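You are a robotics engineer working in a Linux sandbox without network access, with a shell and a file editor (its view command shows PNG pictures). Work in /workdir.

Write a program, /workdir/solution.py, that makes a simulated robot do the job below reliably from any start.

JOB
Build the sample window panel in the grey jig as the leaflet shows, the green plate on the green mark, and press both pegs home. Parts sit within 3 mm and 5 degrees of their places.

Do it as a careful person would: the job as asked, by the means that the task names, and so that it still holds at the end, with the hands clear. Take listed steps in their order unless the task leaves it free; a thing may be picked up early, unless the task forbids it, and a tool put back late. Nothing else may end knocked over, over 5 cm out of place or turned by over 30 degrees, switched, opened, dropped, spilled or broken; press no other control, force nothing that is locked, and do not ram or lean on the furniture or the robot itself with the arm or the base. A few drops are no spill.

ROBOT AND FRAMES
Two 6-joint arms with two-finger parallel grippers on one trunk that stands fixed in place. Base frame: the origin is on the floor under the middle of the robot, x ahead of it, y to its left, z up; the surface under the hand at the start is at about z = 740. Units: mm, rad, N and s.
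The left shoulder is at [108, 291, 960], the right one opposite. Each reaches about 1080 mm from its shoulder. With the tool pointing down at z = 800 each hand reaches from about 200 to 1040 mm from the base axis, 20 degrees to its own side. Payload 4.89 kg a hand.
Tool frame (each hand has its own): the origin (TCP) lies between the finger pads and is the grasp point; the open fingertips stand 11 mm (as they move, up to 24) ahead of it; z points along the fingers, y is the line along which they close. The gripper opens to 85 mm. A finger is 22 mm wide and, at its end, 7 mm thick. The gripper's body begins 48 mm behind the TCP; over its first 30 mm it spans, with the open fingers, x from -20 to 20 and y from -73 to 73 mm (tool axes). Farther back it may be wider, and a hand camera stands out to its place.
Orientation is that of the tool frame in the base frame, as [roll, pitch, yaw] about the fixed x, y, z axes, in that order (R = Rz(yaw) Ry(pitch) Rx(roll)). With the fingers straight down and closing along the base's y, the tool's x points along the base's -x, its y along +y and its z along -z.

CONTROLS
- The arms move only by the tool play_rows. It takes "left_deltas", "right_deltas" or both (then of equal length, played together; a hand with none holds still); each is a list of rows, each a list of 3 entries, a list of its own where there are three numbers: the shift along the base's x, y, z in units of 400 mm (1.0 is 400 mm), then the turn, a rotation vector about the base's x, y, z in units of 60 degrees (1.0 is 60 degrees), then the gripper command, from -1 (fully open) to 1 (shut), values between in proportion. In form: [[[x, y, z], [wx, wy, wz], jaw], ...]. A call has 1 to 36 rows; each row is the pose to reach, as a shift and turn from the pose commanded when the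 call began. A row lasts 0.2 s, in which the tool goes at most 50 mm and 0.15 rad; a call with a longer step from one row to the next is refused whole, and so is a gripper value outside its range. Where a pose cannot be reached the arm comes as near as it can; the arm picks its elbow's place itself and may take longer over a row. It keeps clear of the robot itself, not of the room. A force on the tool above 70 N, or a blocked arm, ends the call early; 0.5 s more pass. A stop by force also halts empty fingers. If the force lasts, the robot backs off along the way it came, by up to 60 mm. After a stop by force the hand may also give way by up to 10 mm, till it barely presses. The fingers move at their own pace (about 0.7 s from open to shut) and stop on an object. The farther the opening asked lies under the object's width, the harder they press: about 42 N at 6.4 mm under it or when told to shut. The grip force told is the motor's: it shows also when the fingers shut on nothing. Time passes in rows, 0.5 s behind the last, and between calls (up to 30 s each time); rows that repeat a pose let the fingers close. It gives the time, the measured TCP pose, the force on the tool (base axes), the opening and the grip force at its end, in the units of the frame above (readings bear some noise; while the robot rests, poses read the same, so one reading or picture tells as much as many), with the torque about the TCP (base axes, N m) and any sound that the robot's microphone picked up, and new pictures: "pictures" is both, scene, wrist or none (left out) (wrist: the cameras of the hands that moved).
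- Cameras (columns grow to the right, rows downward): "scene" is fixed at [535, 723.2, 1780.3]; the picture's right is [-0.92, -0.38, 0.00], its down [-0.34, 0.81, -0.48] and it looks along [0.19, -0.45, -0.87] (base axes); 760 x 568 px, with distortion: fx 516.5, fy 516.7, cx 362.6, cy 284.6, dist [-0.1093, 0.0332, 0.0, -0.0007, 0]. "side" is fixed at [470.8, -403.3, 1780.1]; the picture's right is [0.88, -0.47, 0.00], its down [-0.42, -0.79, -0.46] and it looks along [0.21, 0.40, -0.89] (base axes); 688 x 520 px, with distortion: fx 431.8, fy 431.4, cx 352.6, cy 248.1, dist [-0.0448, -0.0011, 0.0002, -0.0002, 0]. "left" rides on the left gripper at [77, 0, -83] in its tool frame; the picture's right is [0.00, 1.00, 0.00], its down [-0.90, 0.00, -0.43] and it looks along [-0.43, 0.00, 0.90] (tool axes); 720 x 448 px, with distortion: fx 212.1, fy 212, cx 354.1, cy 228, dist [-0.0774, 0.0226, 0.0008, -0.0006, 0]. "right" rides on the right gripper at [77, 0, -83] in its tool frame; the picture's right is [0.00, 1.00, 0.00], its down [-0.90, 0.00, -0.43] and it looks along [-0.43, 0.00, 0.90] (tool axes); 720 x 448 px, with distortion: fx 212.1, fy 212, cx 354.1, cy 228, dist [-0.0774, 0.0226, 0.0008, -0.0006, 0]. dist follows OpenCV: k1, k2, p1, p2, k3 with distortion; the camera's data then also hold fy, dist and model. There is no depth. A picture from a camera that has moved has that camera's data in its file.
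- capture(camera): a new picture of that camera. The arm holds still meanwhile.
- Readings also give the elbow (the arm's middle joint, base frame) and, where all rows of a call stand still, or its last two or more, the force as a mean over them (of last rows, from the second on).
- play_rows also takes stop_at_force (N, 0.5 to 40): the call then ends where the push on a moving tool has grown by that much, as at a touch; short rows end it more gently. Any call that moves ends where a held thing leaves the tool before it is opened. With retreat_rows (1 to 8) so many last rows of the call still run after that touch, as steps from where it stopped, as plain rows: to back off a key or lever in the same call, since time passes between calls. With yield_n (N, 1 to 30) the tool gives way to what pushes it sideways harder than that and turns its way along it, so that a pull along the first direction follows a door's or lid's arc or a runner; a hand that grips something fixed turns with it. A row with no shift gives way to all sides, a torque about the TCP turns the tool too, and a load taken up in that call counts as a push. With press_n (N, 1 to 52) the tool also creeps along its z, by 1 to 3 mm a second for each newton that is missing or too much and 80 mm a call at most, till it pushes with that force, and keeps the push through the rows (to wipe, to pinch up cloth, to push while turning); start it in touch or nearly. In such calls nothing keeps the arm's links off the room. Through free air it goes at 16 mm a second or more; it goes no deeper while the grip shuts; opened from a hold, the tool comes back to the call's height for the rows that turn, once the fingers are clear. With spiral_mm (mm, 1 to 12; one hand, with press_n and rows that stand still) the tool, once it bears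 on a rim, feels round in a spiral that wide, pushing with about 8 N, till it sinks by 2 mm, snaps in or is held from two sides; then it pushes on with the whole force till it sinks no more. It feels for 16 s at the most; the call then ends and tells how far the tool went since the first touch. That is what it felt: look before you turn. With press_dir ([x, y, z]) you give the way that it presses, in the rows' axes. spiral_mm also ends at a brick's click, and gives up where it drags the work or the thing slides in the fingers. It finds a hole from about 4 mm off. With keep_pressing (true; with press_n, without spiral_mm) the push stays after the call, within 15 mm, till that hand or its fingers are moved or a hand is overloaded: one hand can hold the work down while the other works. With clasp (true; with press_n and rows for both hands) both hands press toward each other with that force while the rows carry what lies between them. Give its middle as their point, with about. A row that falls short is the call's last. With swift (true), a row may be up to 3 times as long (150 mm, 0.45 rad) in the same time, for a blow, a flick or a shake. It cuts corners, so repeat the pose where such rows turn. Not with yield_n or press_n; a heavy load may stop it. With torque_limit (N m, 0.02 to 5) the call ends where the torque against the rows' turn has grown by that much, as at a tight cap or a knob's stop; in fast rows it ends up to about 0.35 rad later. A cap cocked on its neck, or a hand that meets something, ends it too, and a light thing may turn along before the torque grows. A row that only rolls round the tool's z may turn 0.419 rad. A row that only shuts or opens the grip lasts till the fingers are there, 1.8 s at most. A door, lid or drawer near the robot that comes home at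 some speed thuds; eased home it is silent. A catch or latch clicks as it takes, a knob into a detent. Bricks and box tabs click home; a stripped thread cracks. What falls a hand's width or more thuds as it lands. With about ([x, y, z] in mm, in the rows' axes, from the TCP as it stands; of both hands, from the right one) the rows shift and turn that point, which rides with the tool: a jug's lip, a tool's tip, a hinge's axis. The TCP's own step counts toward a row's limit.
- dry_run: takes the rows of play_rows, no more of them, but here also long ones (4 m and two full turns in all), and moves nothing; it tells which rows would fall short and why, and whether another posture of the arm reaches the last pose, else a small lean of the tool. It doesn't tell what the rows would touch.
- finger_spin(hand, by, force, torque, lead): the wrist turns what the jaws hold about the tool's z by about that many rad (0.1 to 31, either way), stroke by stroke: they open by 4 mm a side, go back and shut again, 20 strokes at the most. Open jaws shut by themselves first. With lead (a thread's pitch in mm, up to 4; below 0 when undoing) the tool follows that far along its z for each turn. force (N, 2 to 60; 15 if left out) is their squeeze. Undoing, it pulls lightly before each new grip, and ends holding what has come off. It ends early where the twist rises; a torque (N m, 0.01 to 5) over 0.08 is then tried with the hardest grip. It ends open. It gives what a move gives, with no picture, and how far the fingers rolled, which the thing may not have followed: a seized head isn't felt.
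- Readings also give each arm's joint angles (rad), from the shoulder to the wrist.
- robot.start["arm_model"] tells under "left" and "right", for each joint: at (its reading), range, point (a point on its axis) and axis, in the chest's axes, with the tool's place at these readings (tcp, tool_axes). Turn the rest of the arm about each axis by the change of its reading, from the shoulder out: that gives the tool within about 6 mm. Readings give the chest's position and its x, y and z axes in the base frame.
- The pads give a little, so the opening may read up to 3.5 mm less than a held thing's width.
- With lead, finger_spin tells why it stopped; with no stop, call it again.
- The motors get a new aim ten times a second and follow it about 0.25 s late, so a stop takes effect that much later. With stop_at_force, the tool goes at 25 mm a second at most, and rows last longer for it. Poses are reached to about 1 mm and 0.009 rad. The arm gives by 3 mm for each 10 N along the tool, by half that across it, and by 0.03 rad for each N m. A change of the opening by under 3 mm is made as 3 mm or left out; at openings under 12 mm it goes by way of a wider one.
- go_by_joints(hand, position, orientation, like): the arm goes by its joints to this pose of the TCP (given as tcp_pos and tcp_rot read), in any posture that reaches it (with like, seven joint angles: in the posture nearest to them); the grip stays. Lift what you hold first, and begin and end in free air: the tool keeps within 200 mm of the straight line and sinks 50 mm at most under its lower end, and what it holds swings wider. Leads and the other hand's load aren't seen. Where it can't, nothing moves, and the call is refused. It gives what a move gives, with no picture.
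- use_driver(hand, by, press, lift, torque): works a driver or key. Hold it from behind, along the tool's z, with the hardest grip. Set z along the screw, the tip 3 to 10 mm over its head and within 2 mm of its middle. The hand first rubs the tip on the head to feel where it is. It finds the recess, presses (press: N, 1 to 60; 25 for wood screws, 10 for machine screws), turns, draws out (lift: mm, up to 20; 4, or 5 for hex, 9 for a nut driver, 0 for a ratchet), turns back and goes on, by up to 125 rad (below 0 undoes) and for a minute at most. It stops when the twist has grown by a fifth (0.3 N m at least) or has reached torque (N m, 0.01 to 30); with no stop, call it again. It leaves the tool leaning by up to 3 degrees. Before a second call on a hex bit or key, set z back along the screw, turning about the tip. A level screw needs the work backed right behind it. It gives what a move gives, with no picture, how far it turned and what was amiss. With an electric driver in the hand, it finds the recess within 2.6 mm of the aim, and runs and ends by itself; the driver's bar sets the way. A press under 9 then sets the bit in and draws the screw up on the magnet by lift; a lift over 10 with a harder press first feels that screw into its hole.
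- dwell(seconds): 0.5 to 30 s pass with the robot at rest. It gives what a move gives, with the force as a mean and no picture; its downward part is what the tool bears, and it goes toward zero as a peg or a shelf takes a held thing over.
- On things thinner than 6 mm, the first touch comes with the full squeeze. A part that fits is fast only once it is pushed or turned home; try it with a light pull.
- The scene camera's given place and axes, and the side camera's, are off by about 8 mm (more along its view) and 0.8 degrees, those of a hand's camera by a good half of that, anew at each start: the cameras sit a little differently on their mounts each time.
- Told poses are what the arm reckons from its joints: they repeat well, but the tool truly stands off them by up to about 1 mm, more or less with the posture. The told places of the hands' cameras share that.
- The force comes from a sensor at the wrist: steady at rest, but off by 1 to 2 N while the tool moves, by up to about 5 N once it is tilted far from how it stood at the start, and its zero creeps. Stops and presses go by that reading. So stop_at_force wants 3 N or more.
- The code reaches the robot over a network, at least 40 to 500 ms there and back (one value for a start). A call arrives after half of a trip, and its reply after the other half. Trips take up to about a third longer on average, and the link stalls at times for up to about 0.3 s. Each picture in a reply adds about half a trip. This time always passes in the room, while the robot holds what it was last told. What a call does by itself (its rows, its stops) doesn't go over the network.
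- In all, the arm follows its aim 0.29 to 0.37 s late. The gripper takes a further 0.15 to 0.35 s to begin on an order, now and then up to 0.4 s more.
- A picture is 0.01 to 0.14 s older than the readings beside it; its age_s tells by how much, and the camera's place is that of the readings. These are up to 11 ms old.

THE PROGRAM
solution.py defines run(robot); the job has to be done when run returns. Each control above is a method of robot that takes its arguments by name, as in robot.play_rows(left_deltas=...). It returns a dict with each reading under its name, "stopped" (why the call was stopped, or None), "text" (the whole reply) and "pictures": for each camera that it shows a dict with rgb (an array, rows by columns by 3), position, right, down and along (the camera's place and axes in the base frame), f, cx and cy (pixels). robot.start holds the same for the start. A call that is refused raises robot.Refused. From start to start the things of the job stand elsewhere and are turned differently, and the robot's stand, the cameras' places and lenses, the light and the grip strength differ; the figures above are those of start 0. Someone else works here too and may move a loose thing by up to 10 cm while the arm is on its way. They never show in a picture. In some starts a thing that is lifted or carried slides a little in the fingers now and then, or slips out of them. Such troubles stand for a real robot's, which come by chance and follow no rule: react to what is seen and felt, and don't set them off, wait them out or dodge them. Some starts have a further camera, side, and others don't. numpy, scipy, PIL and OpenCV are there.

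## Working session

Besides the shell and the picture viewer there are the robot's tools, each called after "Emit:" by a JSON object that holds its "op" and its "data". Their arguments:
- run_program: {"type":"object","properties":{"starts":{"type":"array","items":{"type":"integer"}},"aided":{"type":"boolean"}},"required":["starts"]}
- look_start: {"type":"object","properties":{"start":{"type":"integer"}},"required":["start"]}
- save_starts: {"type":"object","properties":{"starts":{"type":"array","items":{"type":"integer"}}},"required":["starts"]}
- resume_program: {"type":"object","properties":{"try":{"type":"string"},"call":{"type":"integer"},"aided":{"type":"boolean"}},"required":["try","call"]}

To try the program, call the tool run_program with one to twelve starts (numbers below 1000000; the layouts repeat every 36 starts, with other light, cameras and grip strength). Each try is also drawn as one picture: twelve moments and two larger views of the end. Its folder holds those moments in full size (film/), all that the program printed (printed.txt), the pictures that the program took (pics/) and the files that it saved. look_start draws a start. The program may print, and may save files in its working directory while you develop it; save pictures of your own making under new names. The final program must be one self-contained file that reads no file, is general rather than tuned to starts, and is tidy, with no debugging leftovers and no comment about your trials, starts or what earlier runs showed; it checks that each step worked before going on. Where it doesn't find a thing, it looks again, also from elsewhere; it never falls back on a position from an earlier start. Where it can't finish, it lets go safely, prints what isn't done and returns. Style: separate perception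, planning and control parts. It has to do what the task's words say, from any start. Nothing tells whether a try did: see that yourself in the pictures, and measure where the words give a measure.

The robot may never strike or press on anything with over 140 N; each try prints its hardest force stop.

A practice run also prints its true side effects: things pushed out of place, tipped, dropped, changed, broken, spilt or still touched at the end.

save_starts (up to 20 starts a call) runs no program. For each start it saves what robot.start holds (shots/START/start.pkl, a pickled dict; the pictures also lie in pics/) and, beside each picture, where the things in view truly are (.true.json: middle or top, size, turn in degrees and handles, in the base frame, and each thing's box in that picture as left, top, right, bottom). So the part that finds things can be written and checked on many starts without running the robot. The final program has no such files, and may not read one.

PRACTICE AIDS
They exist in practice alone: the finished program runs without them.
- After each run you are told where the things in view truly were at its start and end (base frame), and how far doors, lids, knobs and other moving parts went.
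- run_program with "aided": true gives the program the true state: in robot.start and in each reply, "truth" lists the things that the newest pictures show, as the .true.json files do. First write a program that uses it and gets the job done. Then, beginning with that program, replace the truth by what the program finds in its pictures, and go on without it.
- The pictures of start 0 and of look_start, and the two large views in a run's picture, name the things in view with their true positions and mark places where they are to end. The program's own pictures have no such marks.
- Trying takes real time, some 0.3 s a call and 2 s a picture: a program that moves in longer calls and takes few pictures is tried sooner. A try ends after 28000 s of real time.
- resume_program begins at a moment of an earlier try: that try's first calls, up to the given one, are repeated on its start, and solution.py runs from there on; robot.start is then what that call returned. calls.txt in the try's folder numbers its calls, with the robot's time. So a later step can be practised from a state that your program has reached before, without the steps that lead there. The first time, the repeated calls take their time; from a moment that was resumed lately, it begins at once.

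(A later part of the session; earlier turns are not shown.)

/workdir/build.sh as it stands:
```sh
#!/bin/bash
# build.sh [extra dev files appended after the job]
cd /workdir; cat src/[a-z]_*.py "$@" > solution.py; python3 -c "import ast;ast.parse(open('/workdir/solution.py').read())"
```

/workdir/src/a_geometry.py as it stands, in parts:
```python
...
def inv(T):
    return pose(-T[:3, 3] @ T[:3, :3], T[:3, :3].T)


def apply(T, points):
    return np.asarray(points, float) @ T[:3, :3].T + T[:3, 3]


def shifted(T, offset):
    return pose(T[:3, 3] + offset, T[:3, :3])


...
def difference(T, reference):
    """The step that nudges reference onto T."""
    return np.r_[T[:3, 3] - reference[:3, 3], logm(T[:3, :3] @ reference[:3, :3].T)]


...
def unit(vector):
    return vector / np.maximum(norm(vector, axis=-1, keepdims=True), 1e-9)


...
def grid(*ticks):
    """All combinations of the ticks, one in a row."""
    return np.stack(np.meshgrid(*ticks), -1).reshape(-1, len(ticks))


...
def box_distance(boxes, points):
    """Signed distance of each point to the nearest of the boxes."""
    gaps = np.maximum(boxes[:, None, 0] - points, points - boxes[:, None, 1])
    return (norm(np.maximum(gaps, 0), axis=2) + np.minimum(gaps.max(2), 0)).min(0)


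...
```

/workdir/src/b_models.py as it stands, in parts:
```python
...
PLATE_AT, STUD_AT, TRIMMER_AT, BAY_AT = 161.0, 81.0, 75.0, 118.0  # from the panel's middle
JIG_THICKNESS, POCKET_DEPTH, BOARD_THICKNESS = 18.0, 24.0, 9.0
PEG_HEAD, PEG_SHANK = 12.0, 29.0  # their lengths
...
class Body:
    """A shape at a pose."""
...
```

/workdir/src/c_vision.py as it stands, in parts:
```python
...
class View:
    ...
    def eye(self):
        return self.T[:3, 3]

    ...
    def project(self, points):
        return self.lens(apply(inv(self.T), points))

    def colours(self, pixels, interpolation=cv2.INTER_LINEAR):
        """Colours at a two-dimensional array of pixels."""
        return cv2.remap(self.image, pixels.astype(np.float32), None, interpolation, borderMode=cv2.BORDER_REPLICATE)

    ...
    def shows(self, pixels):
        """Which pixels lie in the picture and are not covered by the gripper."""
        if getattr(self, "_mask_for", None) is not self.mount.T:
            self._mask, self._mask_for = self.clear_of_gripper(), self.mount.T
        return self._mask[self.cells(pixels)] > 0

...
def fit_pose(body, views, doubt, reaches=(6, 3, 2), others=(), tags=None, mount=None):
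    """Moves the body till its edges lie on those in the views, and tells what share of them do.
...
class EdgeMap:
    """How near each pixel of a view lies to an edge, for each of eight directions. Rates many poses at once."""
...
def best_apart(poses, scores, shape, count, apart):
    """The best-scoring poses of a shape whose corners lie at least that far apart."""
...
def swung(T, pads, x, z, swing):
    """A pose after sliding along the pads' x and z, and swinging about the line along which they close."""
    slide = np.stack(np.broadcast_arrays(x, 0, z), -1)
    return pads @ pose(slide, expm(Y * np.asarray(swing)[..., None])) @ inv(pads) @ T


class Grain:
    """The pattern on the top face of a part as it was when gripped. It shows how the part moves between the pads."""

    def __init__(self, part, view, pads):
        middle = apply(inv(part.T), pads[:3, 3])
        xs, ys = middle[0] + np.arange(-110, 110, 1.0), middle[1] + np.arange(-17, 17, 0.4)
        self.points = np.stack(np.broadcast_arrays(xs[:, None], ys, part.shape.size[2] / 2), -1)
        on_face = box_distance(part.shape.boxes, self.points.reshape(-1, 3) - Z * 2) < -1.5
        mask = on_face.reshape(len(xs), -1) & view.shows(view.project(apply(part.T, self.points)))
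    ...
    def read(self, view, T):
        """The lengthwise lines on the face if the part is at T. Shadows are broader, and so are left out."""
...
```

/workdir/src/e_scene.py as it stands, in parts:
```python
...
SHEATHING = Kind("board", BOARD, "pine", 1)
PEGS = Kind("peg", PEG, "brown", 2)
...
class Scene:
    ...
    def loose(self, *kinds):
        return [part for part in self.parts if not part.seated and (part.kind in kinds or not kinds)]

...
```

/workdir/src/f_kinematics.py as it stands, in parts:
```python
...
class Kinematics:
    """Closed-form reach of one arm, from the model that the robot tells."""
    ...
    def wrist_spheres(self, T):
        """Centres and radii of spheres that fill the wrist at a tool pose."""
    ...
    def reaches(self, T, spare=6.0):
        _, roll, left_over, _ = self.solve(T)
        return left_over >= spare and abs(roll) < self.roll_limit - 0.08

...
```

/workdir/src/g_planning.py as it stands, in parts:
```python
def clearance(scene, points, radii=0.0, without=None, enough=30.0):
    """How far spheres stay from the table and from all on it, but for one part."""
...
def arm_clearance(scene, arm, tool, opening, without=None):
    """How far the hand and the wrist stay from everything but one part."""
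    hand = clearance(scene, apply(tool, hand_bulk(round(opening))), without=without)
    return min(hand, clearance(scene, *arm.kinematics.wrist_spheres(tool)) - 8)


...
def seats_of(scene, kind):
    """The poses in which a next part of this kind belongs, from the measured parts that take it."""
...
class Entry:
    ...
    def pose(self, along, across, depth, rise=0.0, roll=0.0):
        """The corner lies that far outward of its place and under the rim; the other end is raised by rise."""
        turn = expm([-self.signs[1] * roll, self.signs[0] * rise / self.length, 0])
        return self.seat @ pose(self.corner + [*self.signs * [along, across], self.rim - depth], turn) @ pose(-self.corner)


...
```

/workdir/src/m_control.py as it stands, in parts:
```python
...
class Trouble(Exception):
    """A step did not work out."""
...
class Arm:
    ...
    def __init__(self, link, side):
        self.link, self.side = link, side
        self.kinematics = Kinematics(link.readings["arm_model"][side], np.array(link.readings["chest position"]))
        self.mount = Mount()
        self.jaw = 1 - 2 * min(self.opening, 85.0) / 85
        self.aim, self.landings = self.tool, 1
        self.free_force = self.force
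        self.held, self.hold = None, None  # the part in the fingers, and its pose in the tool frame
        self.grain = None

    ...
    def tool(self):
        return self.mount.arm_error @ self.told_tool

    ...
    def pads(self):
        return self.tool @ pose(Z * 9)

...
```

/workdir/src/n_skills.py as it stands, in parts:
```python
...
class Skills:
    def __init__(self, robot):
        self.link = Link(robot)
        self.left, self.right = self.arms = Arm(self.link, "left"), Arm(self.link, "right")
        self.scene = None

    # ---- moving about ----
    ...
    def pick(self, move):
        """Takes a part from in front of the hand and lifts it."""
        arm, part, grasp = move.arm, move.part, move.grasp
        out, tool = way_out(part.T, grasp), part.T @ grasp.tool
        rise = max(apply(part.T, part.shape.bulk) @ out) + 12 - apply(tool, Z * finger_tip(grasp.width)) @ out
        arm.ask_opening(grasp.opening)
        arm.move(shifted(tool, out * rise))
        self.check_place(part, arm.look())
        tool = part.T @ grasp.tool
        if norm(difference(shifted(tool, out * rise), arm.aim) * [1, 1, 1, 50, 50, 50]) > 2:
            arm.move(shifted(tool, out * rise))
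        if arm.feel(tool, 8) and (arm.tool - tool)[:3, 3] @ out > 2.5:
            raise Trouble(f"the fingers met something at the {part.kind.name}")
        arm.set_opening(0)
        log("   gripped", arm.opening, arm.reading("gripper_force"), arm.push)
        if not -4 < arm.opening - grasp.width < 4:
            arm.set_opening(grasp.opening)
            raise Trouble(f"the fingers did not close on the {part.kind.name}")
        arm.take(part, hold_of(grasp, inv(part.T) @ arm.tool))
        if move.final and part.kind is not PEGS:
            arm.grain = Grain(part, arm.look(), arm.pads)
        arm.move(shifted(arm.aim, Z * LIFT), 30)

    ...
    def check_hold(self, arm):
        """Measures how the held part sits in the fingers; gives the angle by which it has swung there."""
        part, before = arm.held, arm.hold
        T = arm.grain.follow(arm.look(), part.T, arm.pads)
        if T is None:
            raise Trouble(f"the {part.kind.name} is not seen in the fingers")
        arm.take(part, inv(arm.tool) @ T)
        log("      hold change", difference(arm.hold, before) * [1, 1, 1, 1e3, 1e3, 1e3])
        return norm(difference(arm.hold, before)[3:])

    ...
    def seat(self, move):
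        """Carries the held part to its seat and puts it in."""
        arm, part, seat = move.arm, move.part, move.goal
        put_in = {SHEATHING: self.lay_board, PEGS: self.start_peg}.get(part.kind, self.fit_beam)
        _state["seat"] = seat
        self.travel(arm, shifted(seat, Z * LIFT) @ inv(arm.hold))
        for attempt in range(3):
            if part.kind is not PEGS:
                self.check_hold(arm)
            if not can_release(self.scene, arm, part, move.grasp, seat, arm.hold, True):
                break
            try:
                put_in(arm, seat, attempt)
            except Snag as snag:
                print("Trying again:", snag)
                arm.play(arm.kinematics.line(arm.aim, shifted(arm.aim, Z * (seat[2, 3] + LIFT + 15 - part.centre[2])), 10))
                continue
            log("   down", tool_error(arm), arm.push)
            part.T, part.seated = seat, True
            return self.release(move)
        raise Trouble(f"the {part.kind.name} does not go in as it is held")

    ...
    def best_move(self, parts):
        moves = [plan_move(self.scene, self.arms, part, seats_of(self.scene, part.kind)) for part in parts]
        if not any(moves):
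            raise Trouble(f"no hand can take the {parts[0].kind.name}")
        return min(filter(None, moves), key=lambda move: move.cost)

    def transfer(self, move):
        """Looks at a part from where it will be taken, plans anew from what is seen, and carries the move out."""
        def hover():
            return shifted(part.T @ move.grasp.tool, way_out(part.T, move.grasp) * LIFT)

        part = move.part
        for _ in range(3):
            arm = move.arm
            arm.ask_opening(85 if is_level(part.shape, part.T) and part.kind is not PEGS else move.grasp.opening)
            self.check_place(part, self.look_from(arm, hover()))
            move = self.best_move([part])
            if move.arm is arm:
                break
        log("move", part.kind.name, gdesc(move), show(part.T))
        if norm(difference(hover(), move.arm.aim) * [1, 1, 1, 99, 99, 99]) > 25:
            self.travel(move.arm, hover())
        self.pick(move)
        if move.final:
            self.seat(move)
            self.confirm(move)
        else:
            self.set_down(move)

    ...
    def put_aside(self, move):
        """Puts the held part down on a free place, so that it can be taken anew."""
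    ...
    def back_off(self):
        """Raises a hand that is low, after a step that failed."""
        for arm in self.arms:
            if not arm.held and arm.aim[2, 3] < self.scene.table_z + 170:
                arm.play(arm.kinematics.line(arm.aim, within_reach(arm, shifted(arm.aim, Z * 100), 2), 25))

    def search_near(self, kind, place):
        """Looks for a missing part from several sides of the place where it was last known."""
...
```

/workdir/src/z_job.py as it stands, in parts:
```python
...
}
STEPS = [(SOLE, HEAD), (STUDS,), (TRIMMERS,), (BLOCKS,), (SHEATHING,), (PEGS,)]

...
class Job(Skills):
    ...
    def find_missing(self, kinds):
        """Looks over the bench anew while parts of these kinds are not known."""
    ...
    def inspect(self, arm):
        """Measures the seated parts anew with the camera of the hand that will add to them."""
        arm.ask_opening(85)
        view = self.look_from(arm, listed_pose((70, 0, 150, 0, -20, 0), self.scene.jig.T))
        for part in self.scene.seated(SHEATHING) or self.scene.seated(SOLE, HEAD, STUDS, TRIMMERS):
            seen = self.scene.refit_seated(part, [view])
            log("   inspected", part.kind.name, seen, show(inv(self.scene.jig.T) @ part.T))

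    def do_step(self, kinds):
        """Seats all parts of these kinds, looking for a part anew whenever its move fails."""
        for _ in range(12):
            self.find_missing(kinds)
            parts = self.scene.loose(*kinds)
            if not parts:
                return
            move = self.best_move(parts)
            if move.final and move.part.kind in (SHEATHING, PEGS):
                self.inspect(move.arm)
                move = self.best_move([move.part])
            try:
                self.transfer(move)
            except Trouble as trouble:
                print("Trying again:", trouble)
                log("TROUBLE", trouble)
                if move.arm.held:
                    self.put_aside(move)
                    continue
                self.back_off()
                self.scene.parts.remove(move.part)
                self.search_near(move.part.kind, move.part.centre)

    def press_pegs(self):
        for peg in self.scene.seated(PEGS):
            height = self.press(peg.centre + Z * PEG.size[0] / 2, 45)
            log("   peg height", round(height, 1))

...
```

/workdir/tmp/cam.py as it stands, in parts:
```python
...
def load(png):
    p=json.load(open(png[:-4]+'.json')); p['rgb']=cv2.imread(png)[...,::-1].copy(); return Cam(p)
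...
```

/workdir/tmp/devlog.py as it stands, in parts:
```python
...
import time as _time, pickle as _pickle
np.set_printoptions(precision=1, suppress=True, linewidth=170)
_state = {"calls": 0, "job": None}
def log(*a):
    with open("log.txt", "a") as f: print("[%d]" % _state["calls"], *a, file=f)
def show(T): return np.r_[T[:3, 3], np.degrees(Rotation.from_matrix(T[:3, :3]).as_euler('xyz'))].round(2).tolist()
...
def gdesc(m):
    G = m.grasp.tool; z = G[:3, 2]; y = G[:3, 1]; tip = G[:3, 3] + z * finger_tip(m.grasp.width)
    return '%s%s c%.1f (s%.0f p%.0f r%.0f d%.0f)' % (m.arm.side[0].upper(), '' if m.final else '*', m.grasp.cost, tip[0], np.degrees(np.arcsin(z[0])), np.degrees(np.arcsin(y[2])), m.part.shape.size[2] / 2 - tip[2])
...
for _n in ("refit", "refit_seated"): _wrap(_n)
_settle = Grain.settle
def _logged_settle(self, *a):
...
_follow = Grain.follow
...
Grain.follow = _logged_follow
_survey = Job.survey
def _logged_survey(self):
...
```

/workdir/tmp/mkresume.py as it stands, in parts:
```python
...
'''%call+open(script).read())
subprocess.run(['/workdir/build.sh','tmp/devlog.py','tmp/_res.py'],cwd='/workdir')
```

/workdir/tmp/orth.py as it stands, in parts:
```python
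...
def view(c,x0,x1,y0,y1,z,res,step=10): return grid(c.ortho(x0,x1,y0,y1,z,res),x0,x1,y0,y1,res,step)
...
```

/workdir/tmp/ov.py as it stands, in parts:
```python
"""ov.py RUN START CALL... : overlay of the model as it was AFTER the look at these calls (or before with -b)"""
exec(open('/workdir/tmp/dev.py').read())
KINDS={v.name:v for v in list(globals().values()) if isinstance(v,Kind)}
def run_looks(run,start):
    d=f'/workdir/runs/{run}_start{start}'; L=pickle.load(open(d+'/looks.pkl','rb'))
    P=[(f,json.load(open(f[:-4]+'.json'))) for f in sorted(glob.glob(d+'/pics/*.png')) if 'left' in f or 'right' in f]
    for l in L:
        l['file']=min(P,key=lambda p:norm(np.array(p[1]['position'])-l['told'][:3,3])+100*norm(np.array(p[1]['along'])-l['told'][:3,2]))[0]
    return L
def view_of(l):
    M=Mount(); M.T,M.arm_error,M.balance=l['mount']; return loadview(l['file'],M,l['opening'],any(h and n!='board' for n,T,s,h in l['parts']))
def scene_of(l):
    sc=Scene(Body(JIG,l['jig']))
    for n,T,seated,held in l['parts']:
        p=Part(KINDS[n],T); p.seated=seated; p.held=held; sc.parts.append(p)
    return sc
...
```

View /workdir/tmp/a.png

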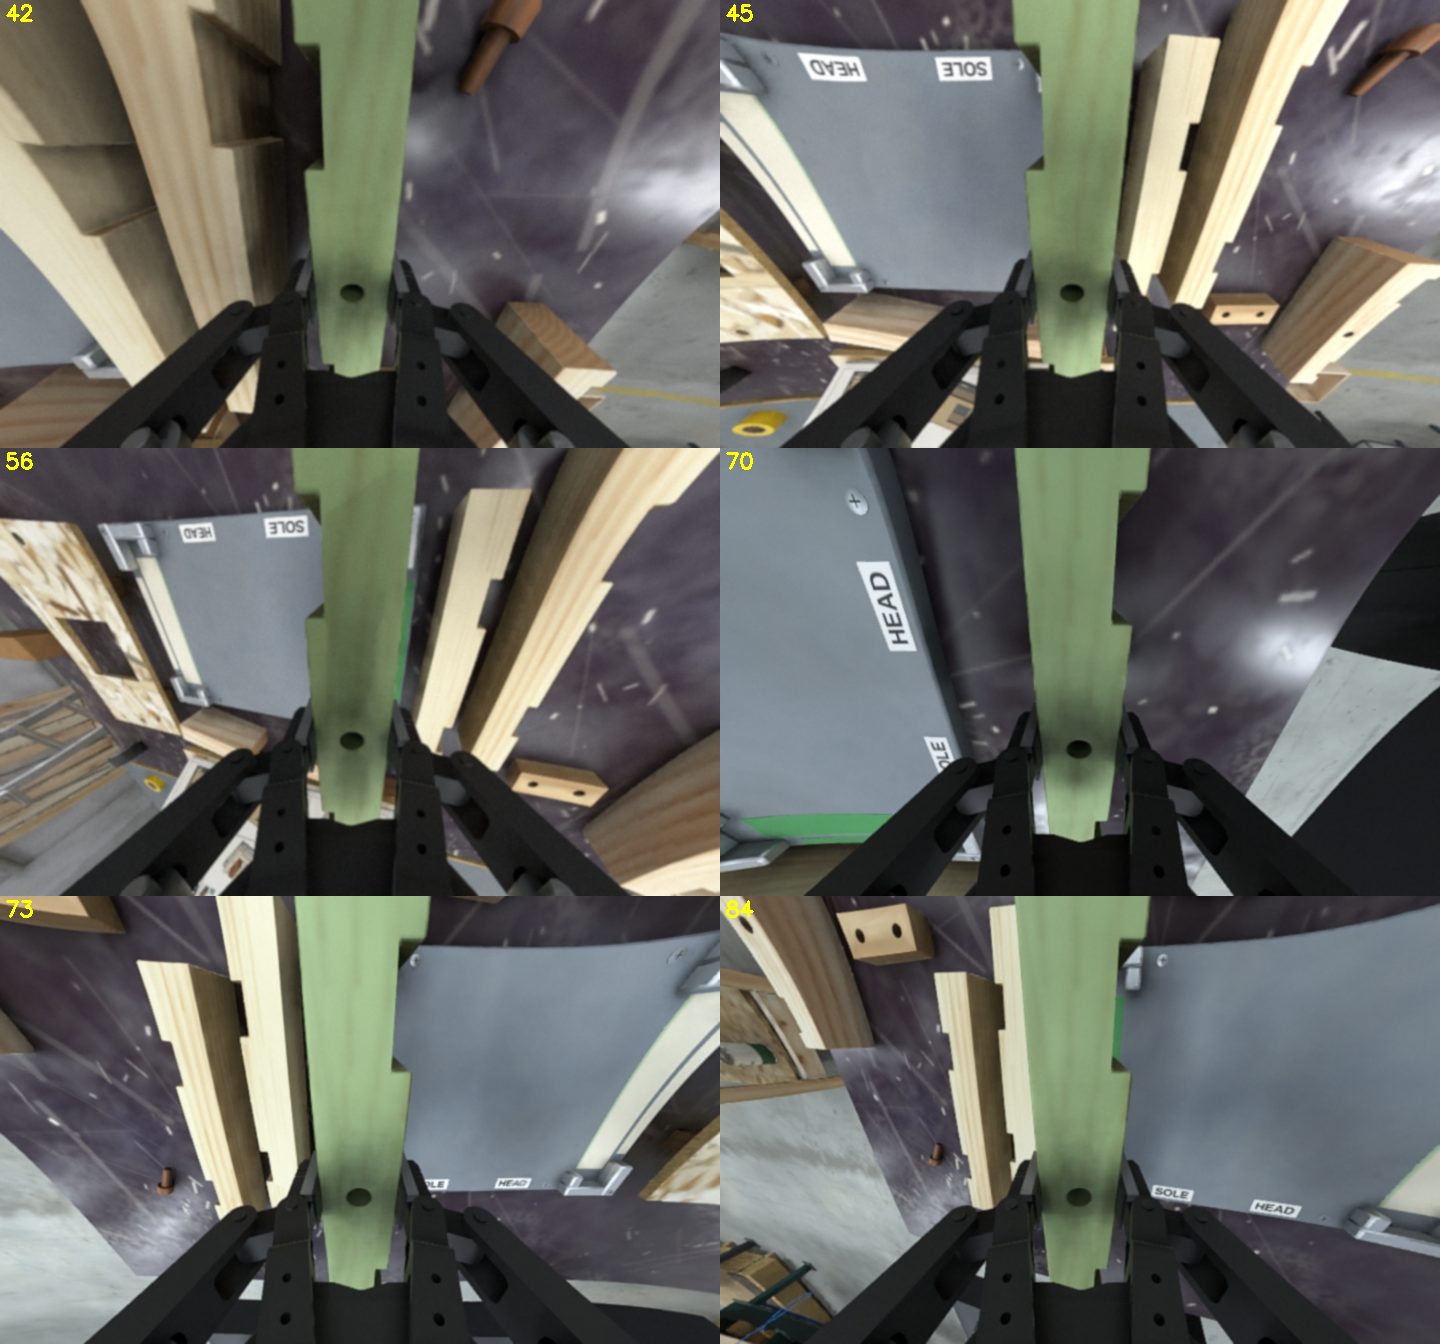

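```bash
cd /workdir; python3 - <<'E'
import re
p='src/c_vision.py'; s=open(p).read()
i=s.index('class Grain:')
s=s[:i]+'''class HoldWatch:
    """The top face of a part as it was when gripped. Its outline and its grain show how it moves between the pads."""

    def __init__(self, part, view, pads):
        middle = apply(inv(part.T), pads[:3, 3])
        xs, ys = middle[0] + np.arange(-110, 110, 1.0), middle[1] + np.arange(-17, 17, 0.4)
        self.points = np.stack(np.broadcast_arrays(xs[:, None], ys, part.shape.size[2] / 2), -1)
        on_face = box_distance(part.shape.boxes, self.points.reshape(-1, 3) - Z * 2) < -1.5
        mask = on_face.reshape(len(xs), -1) & view.shows(view.project(apply(part.T, self.points)))
        self.shape, self.mask = part.shape, cv2.erode(mask.astype(np.float32), np.ones((3, 3)))
        self.pattern = self.grain(view, part.T)
        self.slopes = np.stack([(self.grain(view, swung(part.T, pads, *step)) - self.grain(view, swung(part.T, pads, *-step)))
                                / (2 * step.sum()) for step in np.diag([0, 0.5, 0.008])[1:]], 1)
        self.outline_error = inv(self.by_outline(view, part.T)[1]) @ part.T

    def grain(self, view, T):
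        """The lengthwise lines on the face if the part is at T. Shadows are broader, and so are left out."""
        shade = np.log(view.colours(view.project(apply(T, self.points))).sum(-1) + 20)

        def smooth(across):
            return np.divide(*[cv2.GaussianBlur(v * self.mask, (0, 0), across, sigmaY=3) + 1e-6 for v in (shade, 1)])

        lines = (smooth(0.8) - smooth(4))[self.mask > 0]
        return unit(np.tanh(lines / (2 * lines.std() + 1e-6)))

    def by_grain(self, view, T, pads):
        """How like the first grain the view is at the best pose near T, and that pose."""
        for _ in range(12):
            T = swung(T, pads, 0, *np.linalg.lstsq(self.slopes, self.pattern - self.grain(view, T), rcond=None)[0])
        return self.grain(view, T) @ self.pattern, T

    def by_outline(self, view, T):
        """The share of the outline that the view shows at the best pose near T, and that pose."""
        trial = Body(self.shape, T)
        return fit_pose(trial, [view], [3, 0.5, 2, 0.003, 0.04, 0.005], (4, 3, 2, 2), tags=("top", "hole")), trial.T

    def follow(self, view, T, pads):
        """The pose of the part that was last known at T, or None."""
        poses = swung(T, pads, *grid(np.arange(-21, 22, 1.5), np.arange(-12, 17, 4), np.arange(-0.64, 0.65, 0.04)).T)
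        support = EdgeMap(view, 5).support(self.shape.samples[np.isin(self.shape.tags, ("top", "hole"))], poses)
        scores = np.nansum(support, 1) / (np.isfinite(support).sum(1) + 10)
        guesses = [T @ inv(self.outline_error)] + best_apart(poses, scores, self.shape, 5, 4)
        trials = []
        for guess in guesses:
            share, outlined = self.by_outline(view, guess)
            step = difference(outlined @ self.outline_error, T)
            in_pads = np.r_[step[:3] + np.cross(step[3:], (pads - T)[:3, 3]), step[3:]].reshape(2, 3) @ pads[:3, :3]
            outlined = swung(T, pads, in_pads[0, 0], in_pads[0, 2], in_pads[1, 1])
            likeness, grained = self.by_grain(view, outlined, pads)
            trials.append((share + max(likeness, 0.5) + 0.04 * (not trials), grained if likeness > 0.8 else outlined))
            _dbg.append((round(share, 2), round(float(likeness), 2), outlined, grained))
        merit, best = max(trials, key=lambda trial: trial[0])
        return best if merit > 1.05 else None
_dbg = []
'''
open(p,'w').write(s)
p='src/b_models.py'; s=open(p).read()
s=s.replace('18.0, 24.0, 9.0','18.0, 14.0, 9.0'); open(p,'w').write(s)
E
cd tmp; cat > t16.py <<'E'
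__name__='x'; exec(open('ov.py').read())
def test(run,start,maxn=99):
    G=None; n=0; prev=None
    for l in run_looks(run,start):
        sc=scene_of(l); p=[p for p in sc.parts if p.held]
        if not p: G=None; continue
        p=p[0]; v=view_of(l); tool=v.mount.arm_error@v.told_tool; pads=tool@pose(Z*9)
        if p.kind is PEGS: continue
        if G is None:
            G=HoldWatch(p,v,pads); h0=h=inv(tool)@p.T; print(run,start,l['call'],p.kind.name,'bias',(difference(G.outline_error,np.eye(4))*[1,1,1,1e3,1e3,1e3]).round(1)); continue
        _dbg.clear(); t=time.time(); T=G.follow(v,tool@h,pads); t=time.time()-t
        f=lambda T:(difference(inv(tool)@T,h0)*[1,1,1,1e3,1e3,1e3])[[0,2,4]].round(1)
        b=max(_dbg,key=lambda d:d[0]+max(d[1],.5)+.04*(d is _dbg[0]))
        print('   ',l['call'],b[:2],'first' if b is _dbg[0] else 'OTHER %s'%(_dbg[0][:2],),'edge',f(b[2]),'grain',f(b[3]),'None' if T is None else '')
        if T is not None: h=inv(tool)@T
        n+=1
        if n>=maxn: break
if len(sys.argv)>1:
    for s in sys.argv[3:]: test(sys.argv[1],s,int(sys.argv[2]))
E
python3 t16.py 018 5 4 33 0 5 21 26 2>&1 | cut -c1-130
```

```text
018 4 42 sole plate bias [-0.1  1.6  0.5 -1.5  5.1  0.5]
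    45 (0.91, 0.93) first edge [-0.2  0.4  6.6] grain [-0.1  0.2 13.1] 
    56 (0.96, 0.77) first edge [-0.3  0.5  3.7] grain [ 0.5  0.7 53.8] 
018 4 70 sole plate bias [ 0.6 -1.1 -0.   1.2  1.5  2.6]
    73 (0.85, 0.73) first edge [-0.5  0.7  8.3] grain [ -1.3  -0.2 -36.4] 
    84 (0.89, 0.74) first edge [-0.6  0.9  7.7] grain [ -1.7  -0.5 -51.2] 
018 4 97 sole plate bias [ 0.3 -0.7 -0.1  0.8  3.4  2. ]
    100 (0.82, 0.75) first edge [-0.5  0.9 10.4] grain [ -1.1   0.2 -24.3] 
018 33 42 sole plate bias [-0.2 -0.1  0.7  0.2 10.5 -0.2]
    45 (0.91, 0.83) first edge [ 0.1 -0.3 -1.4] grain [ 0.1 -0.4  2.7] 
    61 (0.9, 0.78) OTHER (0.33, 0.78) edge [-0.2  5.5 -8.9] grain [0.2 5.5 9.8] 
    63 (0.89, 0.81) first edge [-0.1  5.2 -8.3] grain [ 0.1  5.2 -2.3] 
018 33 74 head plate bias [ 0.   0.1  0.3 -0.  -1.4 -2.4]
    78 (0.87, 0.88) first edge [-0.3  0.5  3.5] grain [-0.  -0.  17.4] 
    89 (0.87, 0.89) OTHER (0.52, 0.86) edge [-2.8  8.3 10.1] grain [-3.   7.   3.7] 
018 0 42 sole plate bias [-0.1  0.6  0.4 -0.5  5.   0.6]
    45 (0.81, 0.92) first edge [-0.1  0.3  5. ] grain [-0.  -0.   6.9] 
    56 (0.87, 0.84) first edge [ 0.4 -0.5 -6.8] grain [ 0.6 -0.1  6.3] 
018 0 69 sole plate bias [-0.3  0.6  0.1 -0.5 -2.4 -0.4]
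    72 (0.83, 0.75) first edge [ 0.3 -0.4 -0.9] grain [ 0.3 -0.2 -0.3] 
    83 (0.83, 0.8) first edge [ 0.1 -0.2 -1.9] grain [ 0.1  0.1 -3.7] 
018 0 96 sole plate bias [-0.3  0.6  0.5 -0.5 -1.2 -0.4]
    99 (0.86, 0.74) OTHER (0.81, 0.74) edge [ 0.2 -0.2  3.2] grain [ 0.2 -0.1  2.5] 
018 5 43 head plate bias [-0.2  0.8  1.1 -0.8 -7.   2.3]
    47 (0.94, 0.84) first edge [-0.  -0.2 -4. ] grain [ 0.  -0.9  0.3] 
    64 (0.89, 0.9) first edge [ 0.4 -0.4  1.3] grain [ 0.4 -0.7 -0.1] 
018 5 78 head plate bias [ -0.2   1.4   0.8  -1.4 -10.9  -1.9]
    81 (0.98, 0.88) first edge [-0.7  0.4 -7.1] grain [-0.4  0.3  8.5] 
    92 (0.88, 0.88) first edge [-0.9  0.9 -6.9] grain [-0.5  0.3 11.4] 
018 5 105 head plate bias [ -0.5   1.2   0.9  -1.2 -12.5  -2.6]
    108 (0.98, 0.9) first edge [-0.3  0.1 -7.2] grain [-0.1  0.1  0. ] 
018 21 42 sole plate bias [-0.5  1.8  1.1 -1.6 11.4  1.8]
    45 (0.93, 0.85) first edge [ 0.4 -0.6 -6. ] grain [ 0.8 -0.1 20.3] 
    60 (0.88, 0.67) first edge [ 0.1 -0.2 -3.9] grain [ 1.  -0.2 48.6] 
018 21 74 sole plate bias [ 0.  -0.5  1.   0.5 -9.3  2.9]
    77 (0.84, 0.72) first edge [0.1 0.1 2. ] grain [ 0.  -0.1 -2.3] 
018 21 90 sole plate bias [ 0.4 -0.5  1.   0.5 -7.9 -1.5]
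018 21 105 head plate bias [ 0.3 -0.   0.8  0.1 -8.1  1.4]
    109 (0.94, 0.84) first edge [ 0.3 -0.6 -6.7] grain [ 0.4 -0.8  1.4] 
018 21 123 head plate bias [ 0.3 -0.2  0.4  0.1  1.1 -0.8]
    126 (0.96, 0.88) OTHER (0.9, 0.88) edge [-0.6  6.1  6.3] grain [-0.9  5.1 -6.5] 
018 26 42 sole plate bias [ 0.2 -0.2  1.   0.2  1.5  0.4]
    45 (0.87, 0.93) first edge [ 0.2 -0.2  1.6] grain [ 0.2 -0.   1.4] 
    56 (0.9, 0.85) first edge [ 0.2 -0.4  2.7] grain [0.3 0.1 7.1] 
018 26 69 sole plate bias [-0.7 -0.3 -0.   0.3 -5.7 -0.4]
    72 (0.9, 0.79) OTHER (0.85, 0.79) edge [-0.4  0.8 11.4] grain [ -1.    0.4 -19.5] 
    83 (0.89, 0.84) first edge [-0.5  0.5  7.5] grain [ -1.1   0.7 -27.5] 
018 26 96 sole plate bias [-0.1 -0.3  0.1  0.3 -1.8 -0.5]
    99 (0.85, 0.8) first edge [-0.2  0.4  6. ] grain [-0.4 -0.  -7.1] 
```

```bash
cd /workdir/tmp; python3 t16.py 017 22 26 2>&1 | cut -c1-130; python3 t16.py 013 10 4 2>&1 | cut -c1-130
```

```text
017 26 96 stud bias [-0.2 -0.5 -0.6  0.5 -5.9  0.5]
    99 (0.83, 0.96) first edge [ 0.2 -0.4 -0.2] grain [0.2 0.1 2.7] 
    102 (0.92, 0.96) first edge [0.4 0.  9.9] grain [ 0.3 -0.1  0.6] 
    105 (0.83, 0.96) first edge [ 0.2 -0.3 -0.2] grain [ 0.2 -0.1  0.4] 
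    108 (0.83, 0.96) OTHER (0.77, 0.96) edge [ 1.5 -0.5 30. ] grain [ 1.  -0.4 -4.7] 
    111 (0.89, 0.94) first edge [ 1.5  0.  -6.4] grain [ 1.5 -0.3 -6.5] 
013 4 110 trimmer bias [-0.1  0.1 -0.7 -0.1  7.6  0.3]
    123 (0.95, 0.98) first edge [ 0.  -0.  -2.5] grain [-0.   0.1 -4.2] 
    126 (0.89, 0.98) first edge [ 0.  -0.1 -0.2] grain [ 0.   0.2 -1. ] 
    129 (0.97, 0.98) first edge [-0.1 -0.   0.6] grain [-0.1  0.1 -3.4] 
    132 (0.97, 0.98) first edge [-0.  -0.1 -4.2] grain [ 0.   0.  -0.1] 
    146 (0.91, 0.95) first edge [  0.6   0.3 -62.4] grain [  0.4  -0.8 -69.9] 
    148 (0.94, 0.95) first edge [  0.1  -0.3 -84.8] grain [  0.3  -0.9 -74.9] 
    163 (0.91, 0.96) OTHER (0.82, 0.94) edge [ 0.9 -0.7 25.5] grain [ 1.  -1.1 26.5] 
    166 (0.98, 0.9) OTHER (0.18, 0.9) edge [  3.5  -9.1 192.3] grain [  3.5  -9.  196.1] 
```

```bash
cd /workdir; python3 - <<'E'
p='src/c_vision.py'; s=open(p).read()
i=s.index('    def follow(self, view, T, pads):')
s=s[:i]+'''    def follow(self, view, T, pads):
        """The pose of the part that was last known at T, or None. A change too small to be sure of counts as none."""
        def slip(seen):
            step = difference(seen, T)
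            shift = step[:3] + np.cross(step[3:], (pads - T)[:3, 3])
            return shift @ pads[:3, 0], shift @ pads[:3, 2], step[3:] @ pads[:3, 1]

        poses = swung(T, pads, *grid(np.arange(-21, 22, 1.5), np.arange(-12, 17, 4), np.arange(-0.64, 0.65, 0.04)).T)
        support = EdgeMap(view, 5).support(self.shape.samples[np.isin(self.shape.tags, ("top", "hole"))], poses)
        scores = np.nansum(support, 1) / (np.isfinite(support).sum(1) + 10)
        trials = []
        for guess in [T @ inv(self.outline_error)] + best_apart(poses, scores, self.shape, 5, 4):
            share, outlined = self.by_outline(view, guess)
            outlined = swung(T, pads, *slip(outlined @ self.outline_error))
            likeness, grained = self.by_grain(view, outlined, pads)
            trials.append((share + max(likeness, 0.5) + 0.08 * (not trials), grained if likeness > 0.9 else outlined))
        merit, best = max(trials, key=lambda trial: trial[0])
        _state["merit"] = [round(float(t[0]), 2) for t in trials], np.round(slip(best), 3)
        if merit < 1.1:
            return None
        return T if (np.abs(slip(best)) < [1.2, 1.2, 0.012]).all() else best

'''
open(p,'w').write(s)
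p='src/n_skills.py'; s=open(p).read()
s=s.replace('arm.grain = Grain(','arm.watch = HoldWatch(').replace('arm.grain.follow','arm.watch.follow'); open(p,'w').write(s)
p='src/m_control.py'; s=open(p).read()
s=s.replace('self.grain = None','self.watch = None'); open(p,'w').write(s)
p='tmp/devlog.py'; s=open(p).read()
i=s.index('_settle = Grain.settle'); j=s.index('_survey = Job.survey')
s=s[:i]+'''_follow = HoldWatch.follow
def _logged_follow(self, *a):
    r = _follow(self, *a); log("      watch", _state["merit"][0], "x,z,mrad", _state["merit"][1] * [1, 1, 1000], "kept" if r is a[1] else "CHANGED"); return r
HoldWatch.follow = _logged_follow
'''+s[j:]
open(p,'w').write(s)
p='tmp/dev.py'; s=open(p).read()
s=s.replace("np.set_printoptions","_state={}\ndef log(*a): pass\nnp.set_printoptions",1); open(p,'w').write(s)
E
cd tmp; head -40 t8.py; cat > q3.py <<'E'
__name__='x'; exec(open('ov.py').read())
S=pickle.load(open('../shots/4/start.pkl','rb'))
class A: pass
arm=A(); arm.kinematics=Kinematics(S['arm_model']['right'],np.array(S['chest position']))
for c in (100,111):
    l=[l for l in run_looks('018',4) if l['call']==c][0]; sc=scene_of(l); v=view_of(l); p=[p for p in sc.parts if p.held][0]; tool=v.mount.arm_error@v.told_tool; hold=inv(tool)@p.T
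    seat=seats_of(sc,p.kind)[0]; t=seat@inv(hold); print(show(t),show(hold),[ (arm.kinematics.reaches(shifted(t,Z*h)),arm_clearance(sc,arm,shifted(t,Z*h),46,p)) for h in (0,25,85)])
E
python3 q3.py
```

```text
__name__='x'; exec(open('t2.py').read())
KN={'sole plate':SOLE,'head plate':HEAD,'wall stud':STUDS,'window trimmer':TRIMMERS,'insulation block':BLOCKS,'sheathing board':SHEATHING}
class A: pass
RNG=np.random.default_rng(0)
def true_scene(s):
    S=pickle.load(open(f'../shots/{s}/start.pkl','rb')); arms=[]
    for side in('left','right'):
        a=A(); a.side=side; a.kinematics=Kinematics(S['arm_model'][side],np.array(S['chest position'])); arms.append(a)
    sc=Scene(Body(JIG,flat_pose(*jig_true(s))))
    for t in truth(s):
        if t['name'] in KN:
            k=KN[t['name']]; c=list(t['centre']); c[2]=740+k.shape.size[2]/2+(32 if k is SHEATHING else 0)
            sc.parts.append(Part(k,flat_pose(*c,rad(t['yaw']+90*(k is BLOCKS)))))
        if 'peg' in t['name']: sc.parts.append(Part(PEGS,lying(PEG,flat_pose(*t['centre'][:2],740,RNG.uniform(0,6.28)))))
    sc.parts.append(Part(PEG_STAND,sc.jig.T@flat_pose(175,425,-4,np.pi/2)))
    return sc,arms
def gdesc(m):
    G=m.grasp.tool; z=G[:3,2]; y=G[:3,1]
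    tip=G[:3,3]+z*finger_tip(m.grasp.width)
    return '%s%s c%.1f'%(m.arm.side[0].upper(),'' if m.final else '*',m.grasp.cost)+(' (s%.0f p%.0f r%.0f d%.0f)'%(tip[0],np.degrees(np.arcsin(z[0])),np.degrees(np.arcsin(y[2])),m.part.shape.size[2]/2-tip[2]) if m.grasp.cost>0 else '')
if 'planonly' in sys.argv:
  for s in range(36):
    sc,arms=true_scene(s); out=[]; t=time.time()
    for kinds in((SOLE,HEAD),(STUDS,),(TRIMMERS,),(BLOCKS,),(SHEATHING,),(PEGS,)):
        while any(sc.loose(k) for k in kinds):
            ms=[plan_move(sc,arms,p,seats_of(sc,k)) for k in kinds for p in sc.loose(k)]
            if not any(ms): out.append('FAIL '+kinds[0].name); p=[p for k in kinds for p in sc.loose(k)][0]; p.T=seats_of(sc,p.kind)[0]; p.seated=True; continue
            m=min((m for m in ms if m),key=lambda m:m.cost)
            if m.grasp.cost>0 or not m.final: out.append(m.part.kind.name[:4]+' '+gdesc(m))
            m.part.T=m.goal; m.part.seated=m.final
    print(s,'%.0fs'%(time.time()-t),' | '.join(out))
[ 679.3   220.89  815.64 -179.86    0.3     0.06] [   1.5    -1.07   25.67 -179.86   -0.3  -180.  ] [(np.True_, np.float64(8.905279387416726)), (np.True_, 22.0), (np.True_, 22.0)]
[ 681.23  222.2   815.97 -179.91    0.65    0.15] [  -0.28    0.21   26.01 -179.91   -0.65 -179.91] [(np.True_, np.float64(-8.86988726034668)), (np.True_, np.float64(15.951273085926374)), (np.True_, 22.0)]
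```

```bash
cd /workdir; python3 - <<'E'
p='src/g_planning.py'; s=open(p).read()
s=s.replace("return min(hand, clearance(scene, *arm.kinematics.wrist_spheres(tool)) - 8)","return min(hand, clearance(scene, *arm.kinematics.wrist_spheres(tool), without) - 8)"); open(p,'w').write(s)
p='src/n_skills.py'; s=open(p).read()
s=s.replace('                print("Trying again:", snag)\n','                log("SNAG", snag)\n'); open(p,'w').write(s)
p='src/z_job.py'; s=open(p).read()
i=s.index('    def do_step'); j=s.index('    def press_pegs')
s=s[:i]+'''    def recover(self, move):
        """Frees the hand after a move that failed, and finds out where its part is."""
        try:
            if move.arm.held:
                return self.put_aside(move)
        except Trouble:
            if move.arm.held:
                raise
        self.back_off()
        self.scene.parts.remove(move.part)
        self.search_near(move.part.kind, move.part.centre)

    def do_step(self, kinds):
        """Seats all parts of these kinds."""
        setbacks = 0
        for _ in range(20):
            self.find_missing(kinds)
            parts = self.scene.loose(*kinds)
            if not parts:
                return
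            move = self.best_move(parts)
            if move.final and move.part.kind in (SHEATHING, PEGS):
                self.inspect(move.arm)
                move = self.best_move([move.part])
            try:
                self.transfer(move)
            except Trouble as trouble:
                log("TROUBLE", trouble)
                self.recover(self.move)
                setbacks += 1
                if setbacks > MOST_SETBACKS:
                    raise
        raise Trouble(f"the {kinds[0].name} did not get to its seat")

'''+s[j:]
s=s.replace("STEPS = [","MOST_SETBACKS = 2\nSTEPS = [")
open(p,'w').write(s)
p='src/n_skills.py'; s=open(p).read()
s=s.replace("""        part = move.part
        for _ in range(3):
            arm = move.arm""","""        part = move.part
        for _ in range(3):
            arm, self.move = move.arm, move""").replace("""        log("move", part.kind.name, gdesc(move), show(part.T))
""","""        log("move", part.kind.name, gdesc(move), show(part.T))
        self.move = move
""").replace("        self.scene = None\n","        self.scene, self.move = None, None\n")
open(p,'w').write(s)
p='tmp/devlog.py'; s=open(p).read()
s+='''
_run = run
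def run(robot):
    import traceback
    try: _run(robot)
    except Exception as e: log(traceback.format_exc()); print("CRASH", repr(e)[:80])
'''
open(p,'w').write(s)
E
./build.sh tmp/devlog.py
```

```text
(no output)
```

Emit:
{"op": "run_program", "data": {"starts": [0,4,26,8]}}

```text
start 0: the program ran to its end; ended at 1055 s after 426 calls; force stops 0; side effects: none; picture: runs/019_start0/film.png
truly, at the start (base frame, mm): sole plate middle [740.0, 550.0, 771.0], turned -177.0 degrees; head plate middle [732.0, 628.0, 771.0], turned 180.0 degrees; wall stud middle [728.0, 411.0, 771.0], turned -4.0 degrees; window trimmer middle [939.0, 326.0, 771.0], turned -97.0 degrees; insulation block middle [601.0, -357.0, 770.0], turned -48.0 degrees; wall stud middle [743.0, 478.0, 771.0], turned 1.0 degrees; window trimmer middle [931.0, 137.0, 771.0], turned -70.0 degrees; insulation block middle [877.0, -382.0, 770.0], turned 111.0 degrees; sheathing board middle [775.0, -170.0, 776.0], turned 0.0 degrees; oak peg middle [812.0, 697.0, 749.0], turned 45.0 degrees; oak peg middle [864.0, 680.0, 749.0], turned -168.0 degrees
truly, at the end (base frame, mm): sole plate middle [730.0, 321.0, 789.0], turned 180.0 degrees; head plate middle [729.0, -1.0, 789.0], turned 0.0 degrees; wall stud middle [811.0, 161.0, 789.0], turned 90.0 degrees; window trimmer middle [730.0, 85.0, 789.0], turned 180.0 degrees; insulation block middle [731.0, 42.0, 788.0], turned -90.0 degrees; wall stud middle [649.0, 161.0, 789.0], turned -90.0 degrees; window trimmer middle [730.0, 235.0, 789.0], turned 0.0 degrees; insulation block middle [731.0, 279.0, 788.0], turned 90.0 degrees; sheathing board middle [729.0, 161.0, 825.0], turned -90.0 degrees; oak peg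 middle [730.0, 321.0, 822.0], turned 78.0 degrees; oak peg middle [729.0, -1.0, 822.0], turned -171.0 degrees

start 4: the program ran to its end; ended at 1031 s after 392 calls; force stops 0; side effects: none; picture: runs/019_start4/film.png
truly, at the start (base frame, mm): sole plate middle [665.0, 439.0, 771.0], turned -179.0 degrees; head plate middle [850.0, 603.0, 771.0], turned -2.0 degrees; wall stud middle [692.0, 300.0, 771.0], turned -2.0 degrees; window trimmer middle [881.0, 166.0, 771.0], turned -97.0 degrees; insulation block middle [522.0, -463.0, 770.0], turned 120.0 degrees; wall stud middle [651.0, 372.0, 771.0], turned -3.0 degrees; window trimmer middle [876.0, -52.0, 771.0], turned 77.0 degrees; insulation block middle [737.0, -489.0, 770.0], turned -177.0 degrees; sheathing board middle [725.0, -270.0, 776.0], turned 0.0 degrees; oak peg middle [548.0, 508.0, 749.0], turned -24.0 degrees; oak peg middle [928.0, 340.0, 749.0], turned 131.0 degrees
truly, at the end (base frame, mm): sole plate middle [681.0, 220.0, 789.0], turned 180.0 degrees; head plate middle [679.0, -102.0, 789.0], turned 0.0 degrees; wall stud middle [761.0, 59.0, 789.0], turned 90.0 degrees; window trimmer middle [680.0, 133.0, 789.0], turned -180.0 degrees; insulation block middle [679.0, -59.0, 788.0], turned 89.0 degrees; wall stud middle [599.0, 59.0, 789.0], turned -90.0 degrees; window trimmer middle [680.0, -16.0, 789.0], turned 0.0 degrees; insulation block middle [681.0, 176.0, 788.0], turned -90.0 degrees; sheathing board middle [679.0, 61.0, 825.0], turned 90.0 degrees; oak peg middle [548.0, 508.0, 749.0], turned -24.0 degrees; oak peg middle [928.0, 340.0, 749.0], turned 131.0 degrees
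Not done: a board was not found

start 26: the program ran to its end; ended at 1061 s after 470 calls; force stops 0; side effects: none; picture: runs/019_start26/film.png
truly, at the start (base frame, mm): sole plate middle [521.0, 548.0, 771.0], turned 175.0 degrees; head plate middle [563.0, 656.0, 771.0], turned -176.0 degrees; wall stud middle [609.0, 414.0, 771.0], turned -1.0 degrees; window trimmer middle [900.0, 472.0, 771.0], turned -177.0 degrees; insulation block middle [488.0, -389.0, 770.0], turned -134.0 degrees; wall stud middle [659.0, 481.0, 771.0], turned 0.0 degrees; window trimmer middle [840.0, 56.0, 771.0], turned -92.0 degrees; insulation block middle [667.0, -356.0, 770.0], turned -150.0 degrees; sheathing board middle [675.0, -170.0, 776.0], turned 0.0 degrees; oak peg middle [705.0, 547.0, 749.0], turned 101.0 degrees; oak peg middle [875.0, 652.0, 749.0], turned -41.0 degrees
truly, at the end (base frame, mm): sole plate middle [630.0, 320.0, 789.0], turned 180.0 degrees; head plate middle [630.0, -2.0, 789.0], turned 0.0 degrees; wall stud middle [549.0, 159.0, 789.0], turned -90.0 degrees; window trimmer middle [629.0, 233.0, 789.0], turned -180.0 degrees; insulation block middle [629.0, 276.0, 788.0], turned 90.0 degrees; wall stud middle [711.0, 159.0, 789.0], turned 90.0 degrees; window trimmer middle [630.0, 84.0, 789.0], turned -180.0 degrees; insulation block middle [629.0, 42.0, 788.0], turned -90.0 degrees; sheathing board middle [630.0, 160.0, 825.0], turned 90.0 degrees; oak peg middle [630.0, 320.0, 822.0], turned 71.0 degrees; oak peg middle [630.0, -2.0, 822.0], turned -131.0 degrees

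start 8: the program ran to its end; ended at 822 s after 383 calls; force stops 0; side effects: none; picture: runs/019_start8/film.png
truly, at the start (base frame, mm): sole plate middle [625.0, 450.0, 771.0], turned 179.0 degrees; head plate middle [582.0, 587.0, 771.0], turned -46.0 degrees; wall stud middle [627.0, 317.0, 771.0], turned 2.0 degrees; window trimmer middle [823.0, 173.0, 771.0], turned 94.0 degrees; insulation block middle [487.0, -448.0, 770.0], turned -108.0 degrees; wall stud middle [587.0, 386.0, 771.0], turned 1.0 degrees; window trimmer middle [846.0, -53.0, 771.0], turned -96.0 degrees; insulation block middle [691.0, -468.0, 770.0], turned 136.0 degrees; sheathing board middle [675.0, -270.0, 776.0], turned 0.0 degrees; oak peg middle [740.0, 541.0, 749.0], turned 78.0 degrees; oak peg middle [855.0, 348.0, 749.0], turned 117.0 degrees
truly, at the end (base frame, mm): sole plate middle [629.0, 221.0, 789.0], turned 180.0 degrees; head plate middle [630.0, -102.0, 789.0], turned 0.0 degrees; wall stud middle [711.0, 59.0, 789.0], turned 90.0 degrees; window trimmer middle [630.0, 134.0, 789.0], turned 0.0 degrees; insulation block middle [629.0, 179.0, 788.0], turned -90.0 degrees; wall stud middle [548.0, 59.0, 789.0], turned -90.0 degrees; window trimmer middle [630.0, -15.0, 789.0], turned 0.0 degrees; insulation block middle [630.0, -57.0, 788.0], turned 90.0 degrees; sheathing board middle [629.0, 62.0, 825.0], turned 90.0 degrees; oak peg middle [740.0, 541.0, 749.0], turned 78.0 degrees; oak peg middle [855.0, 348.0, 749.0], turned 117.0 degrees
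Not done: a board was not found
```

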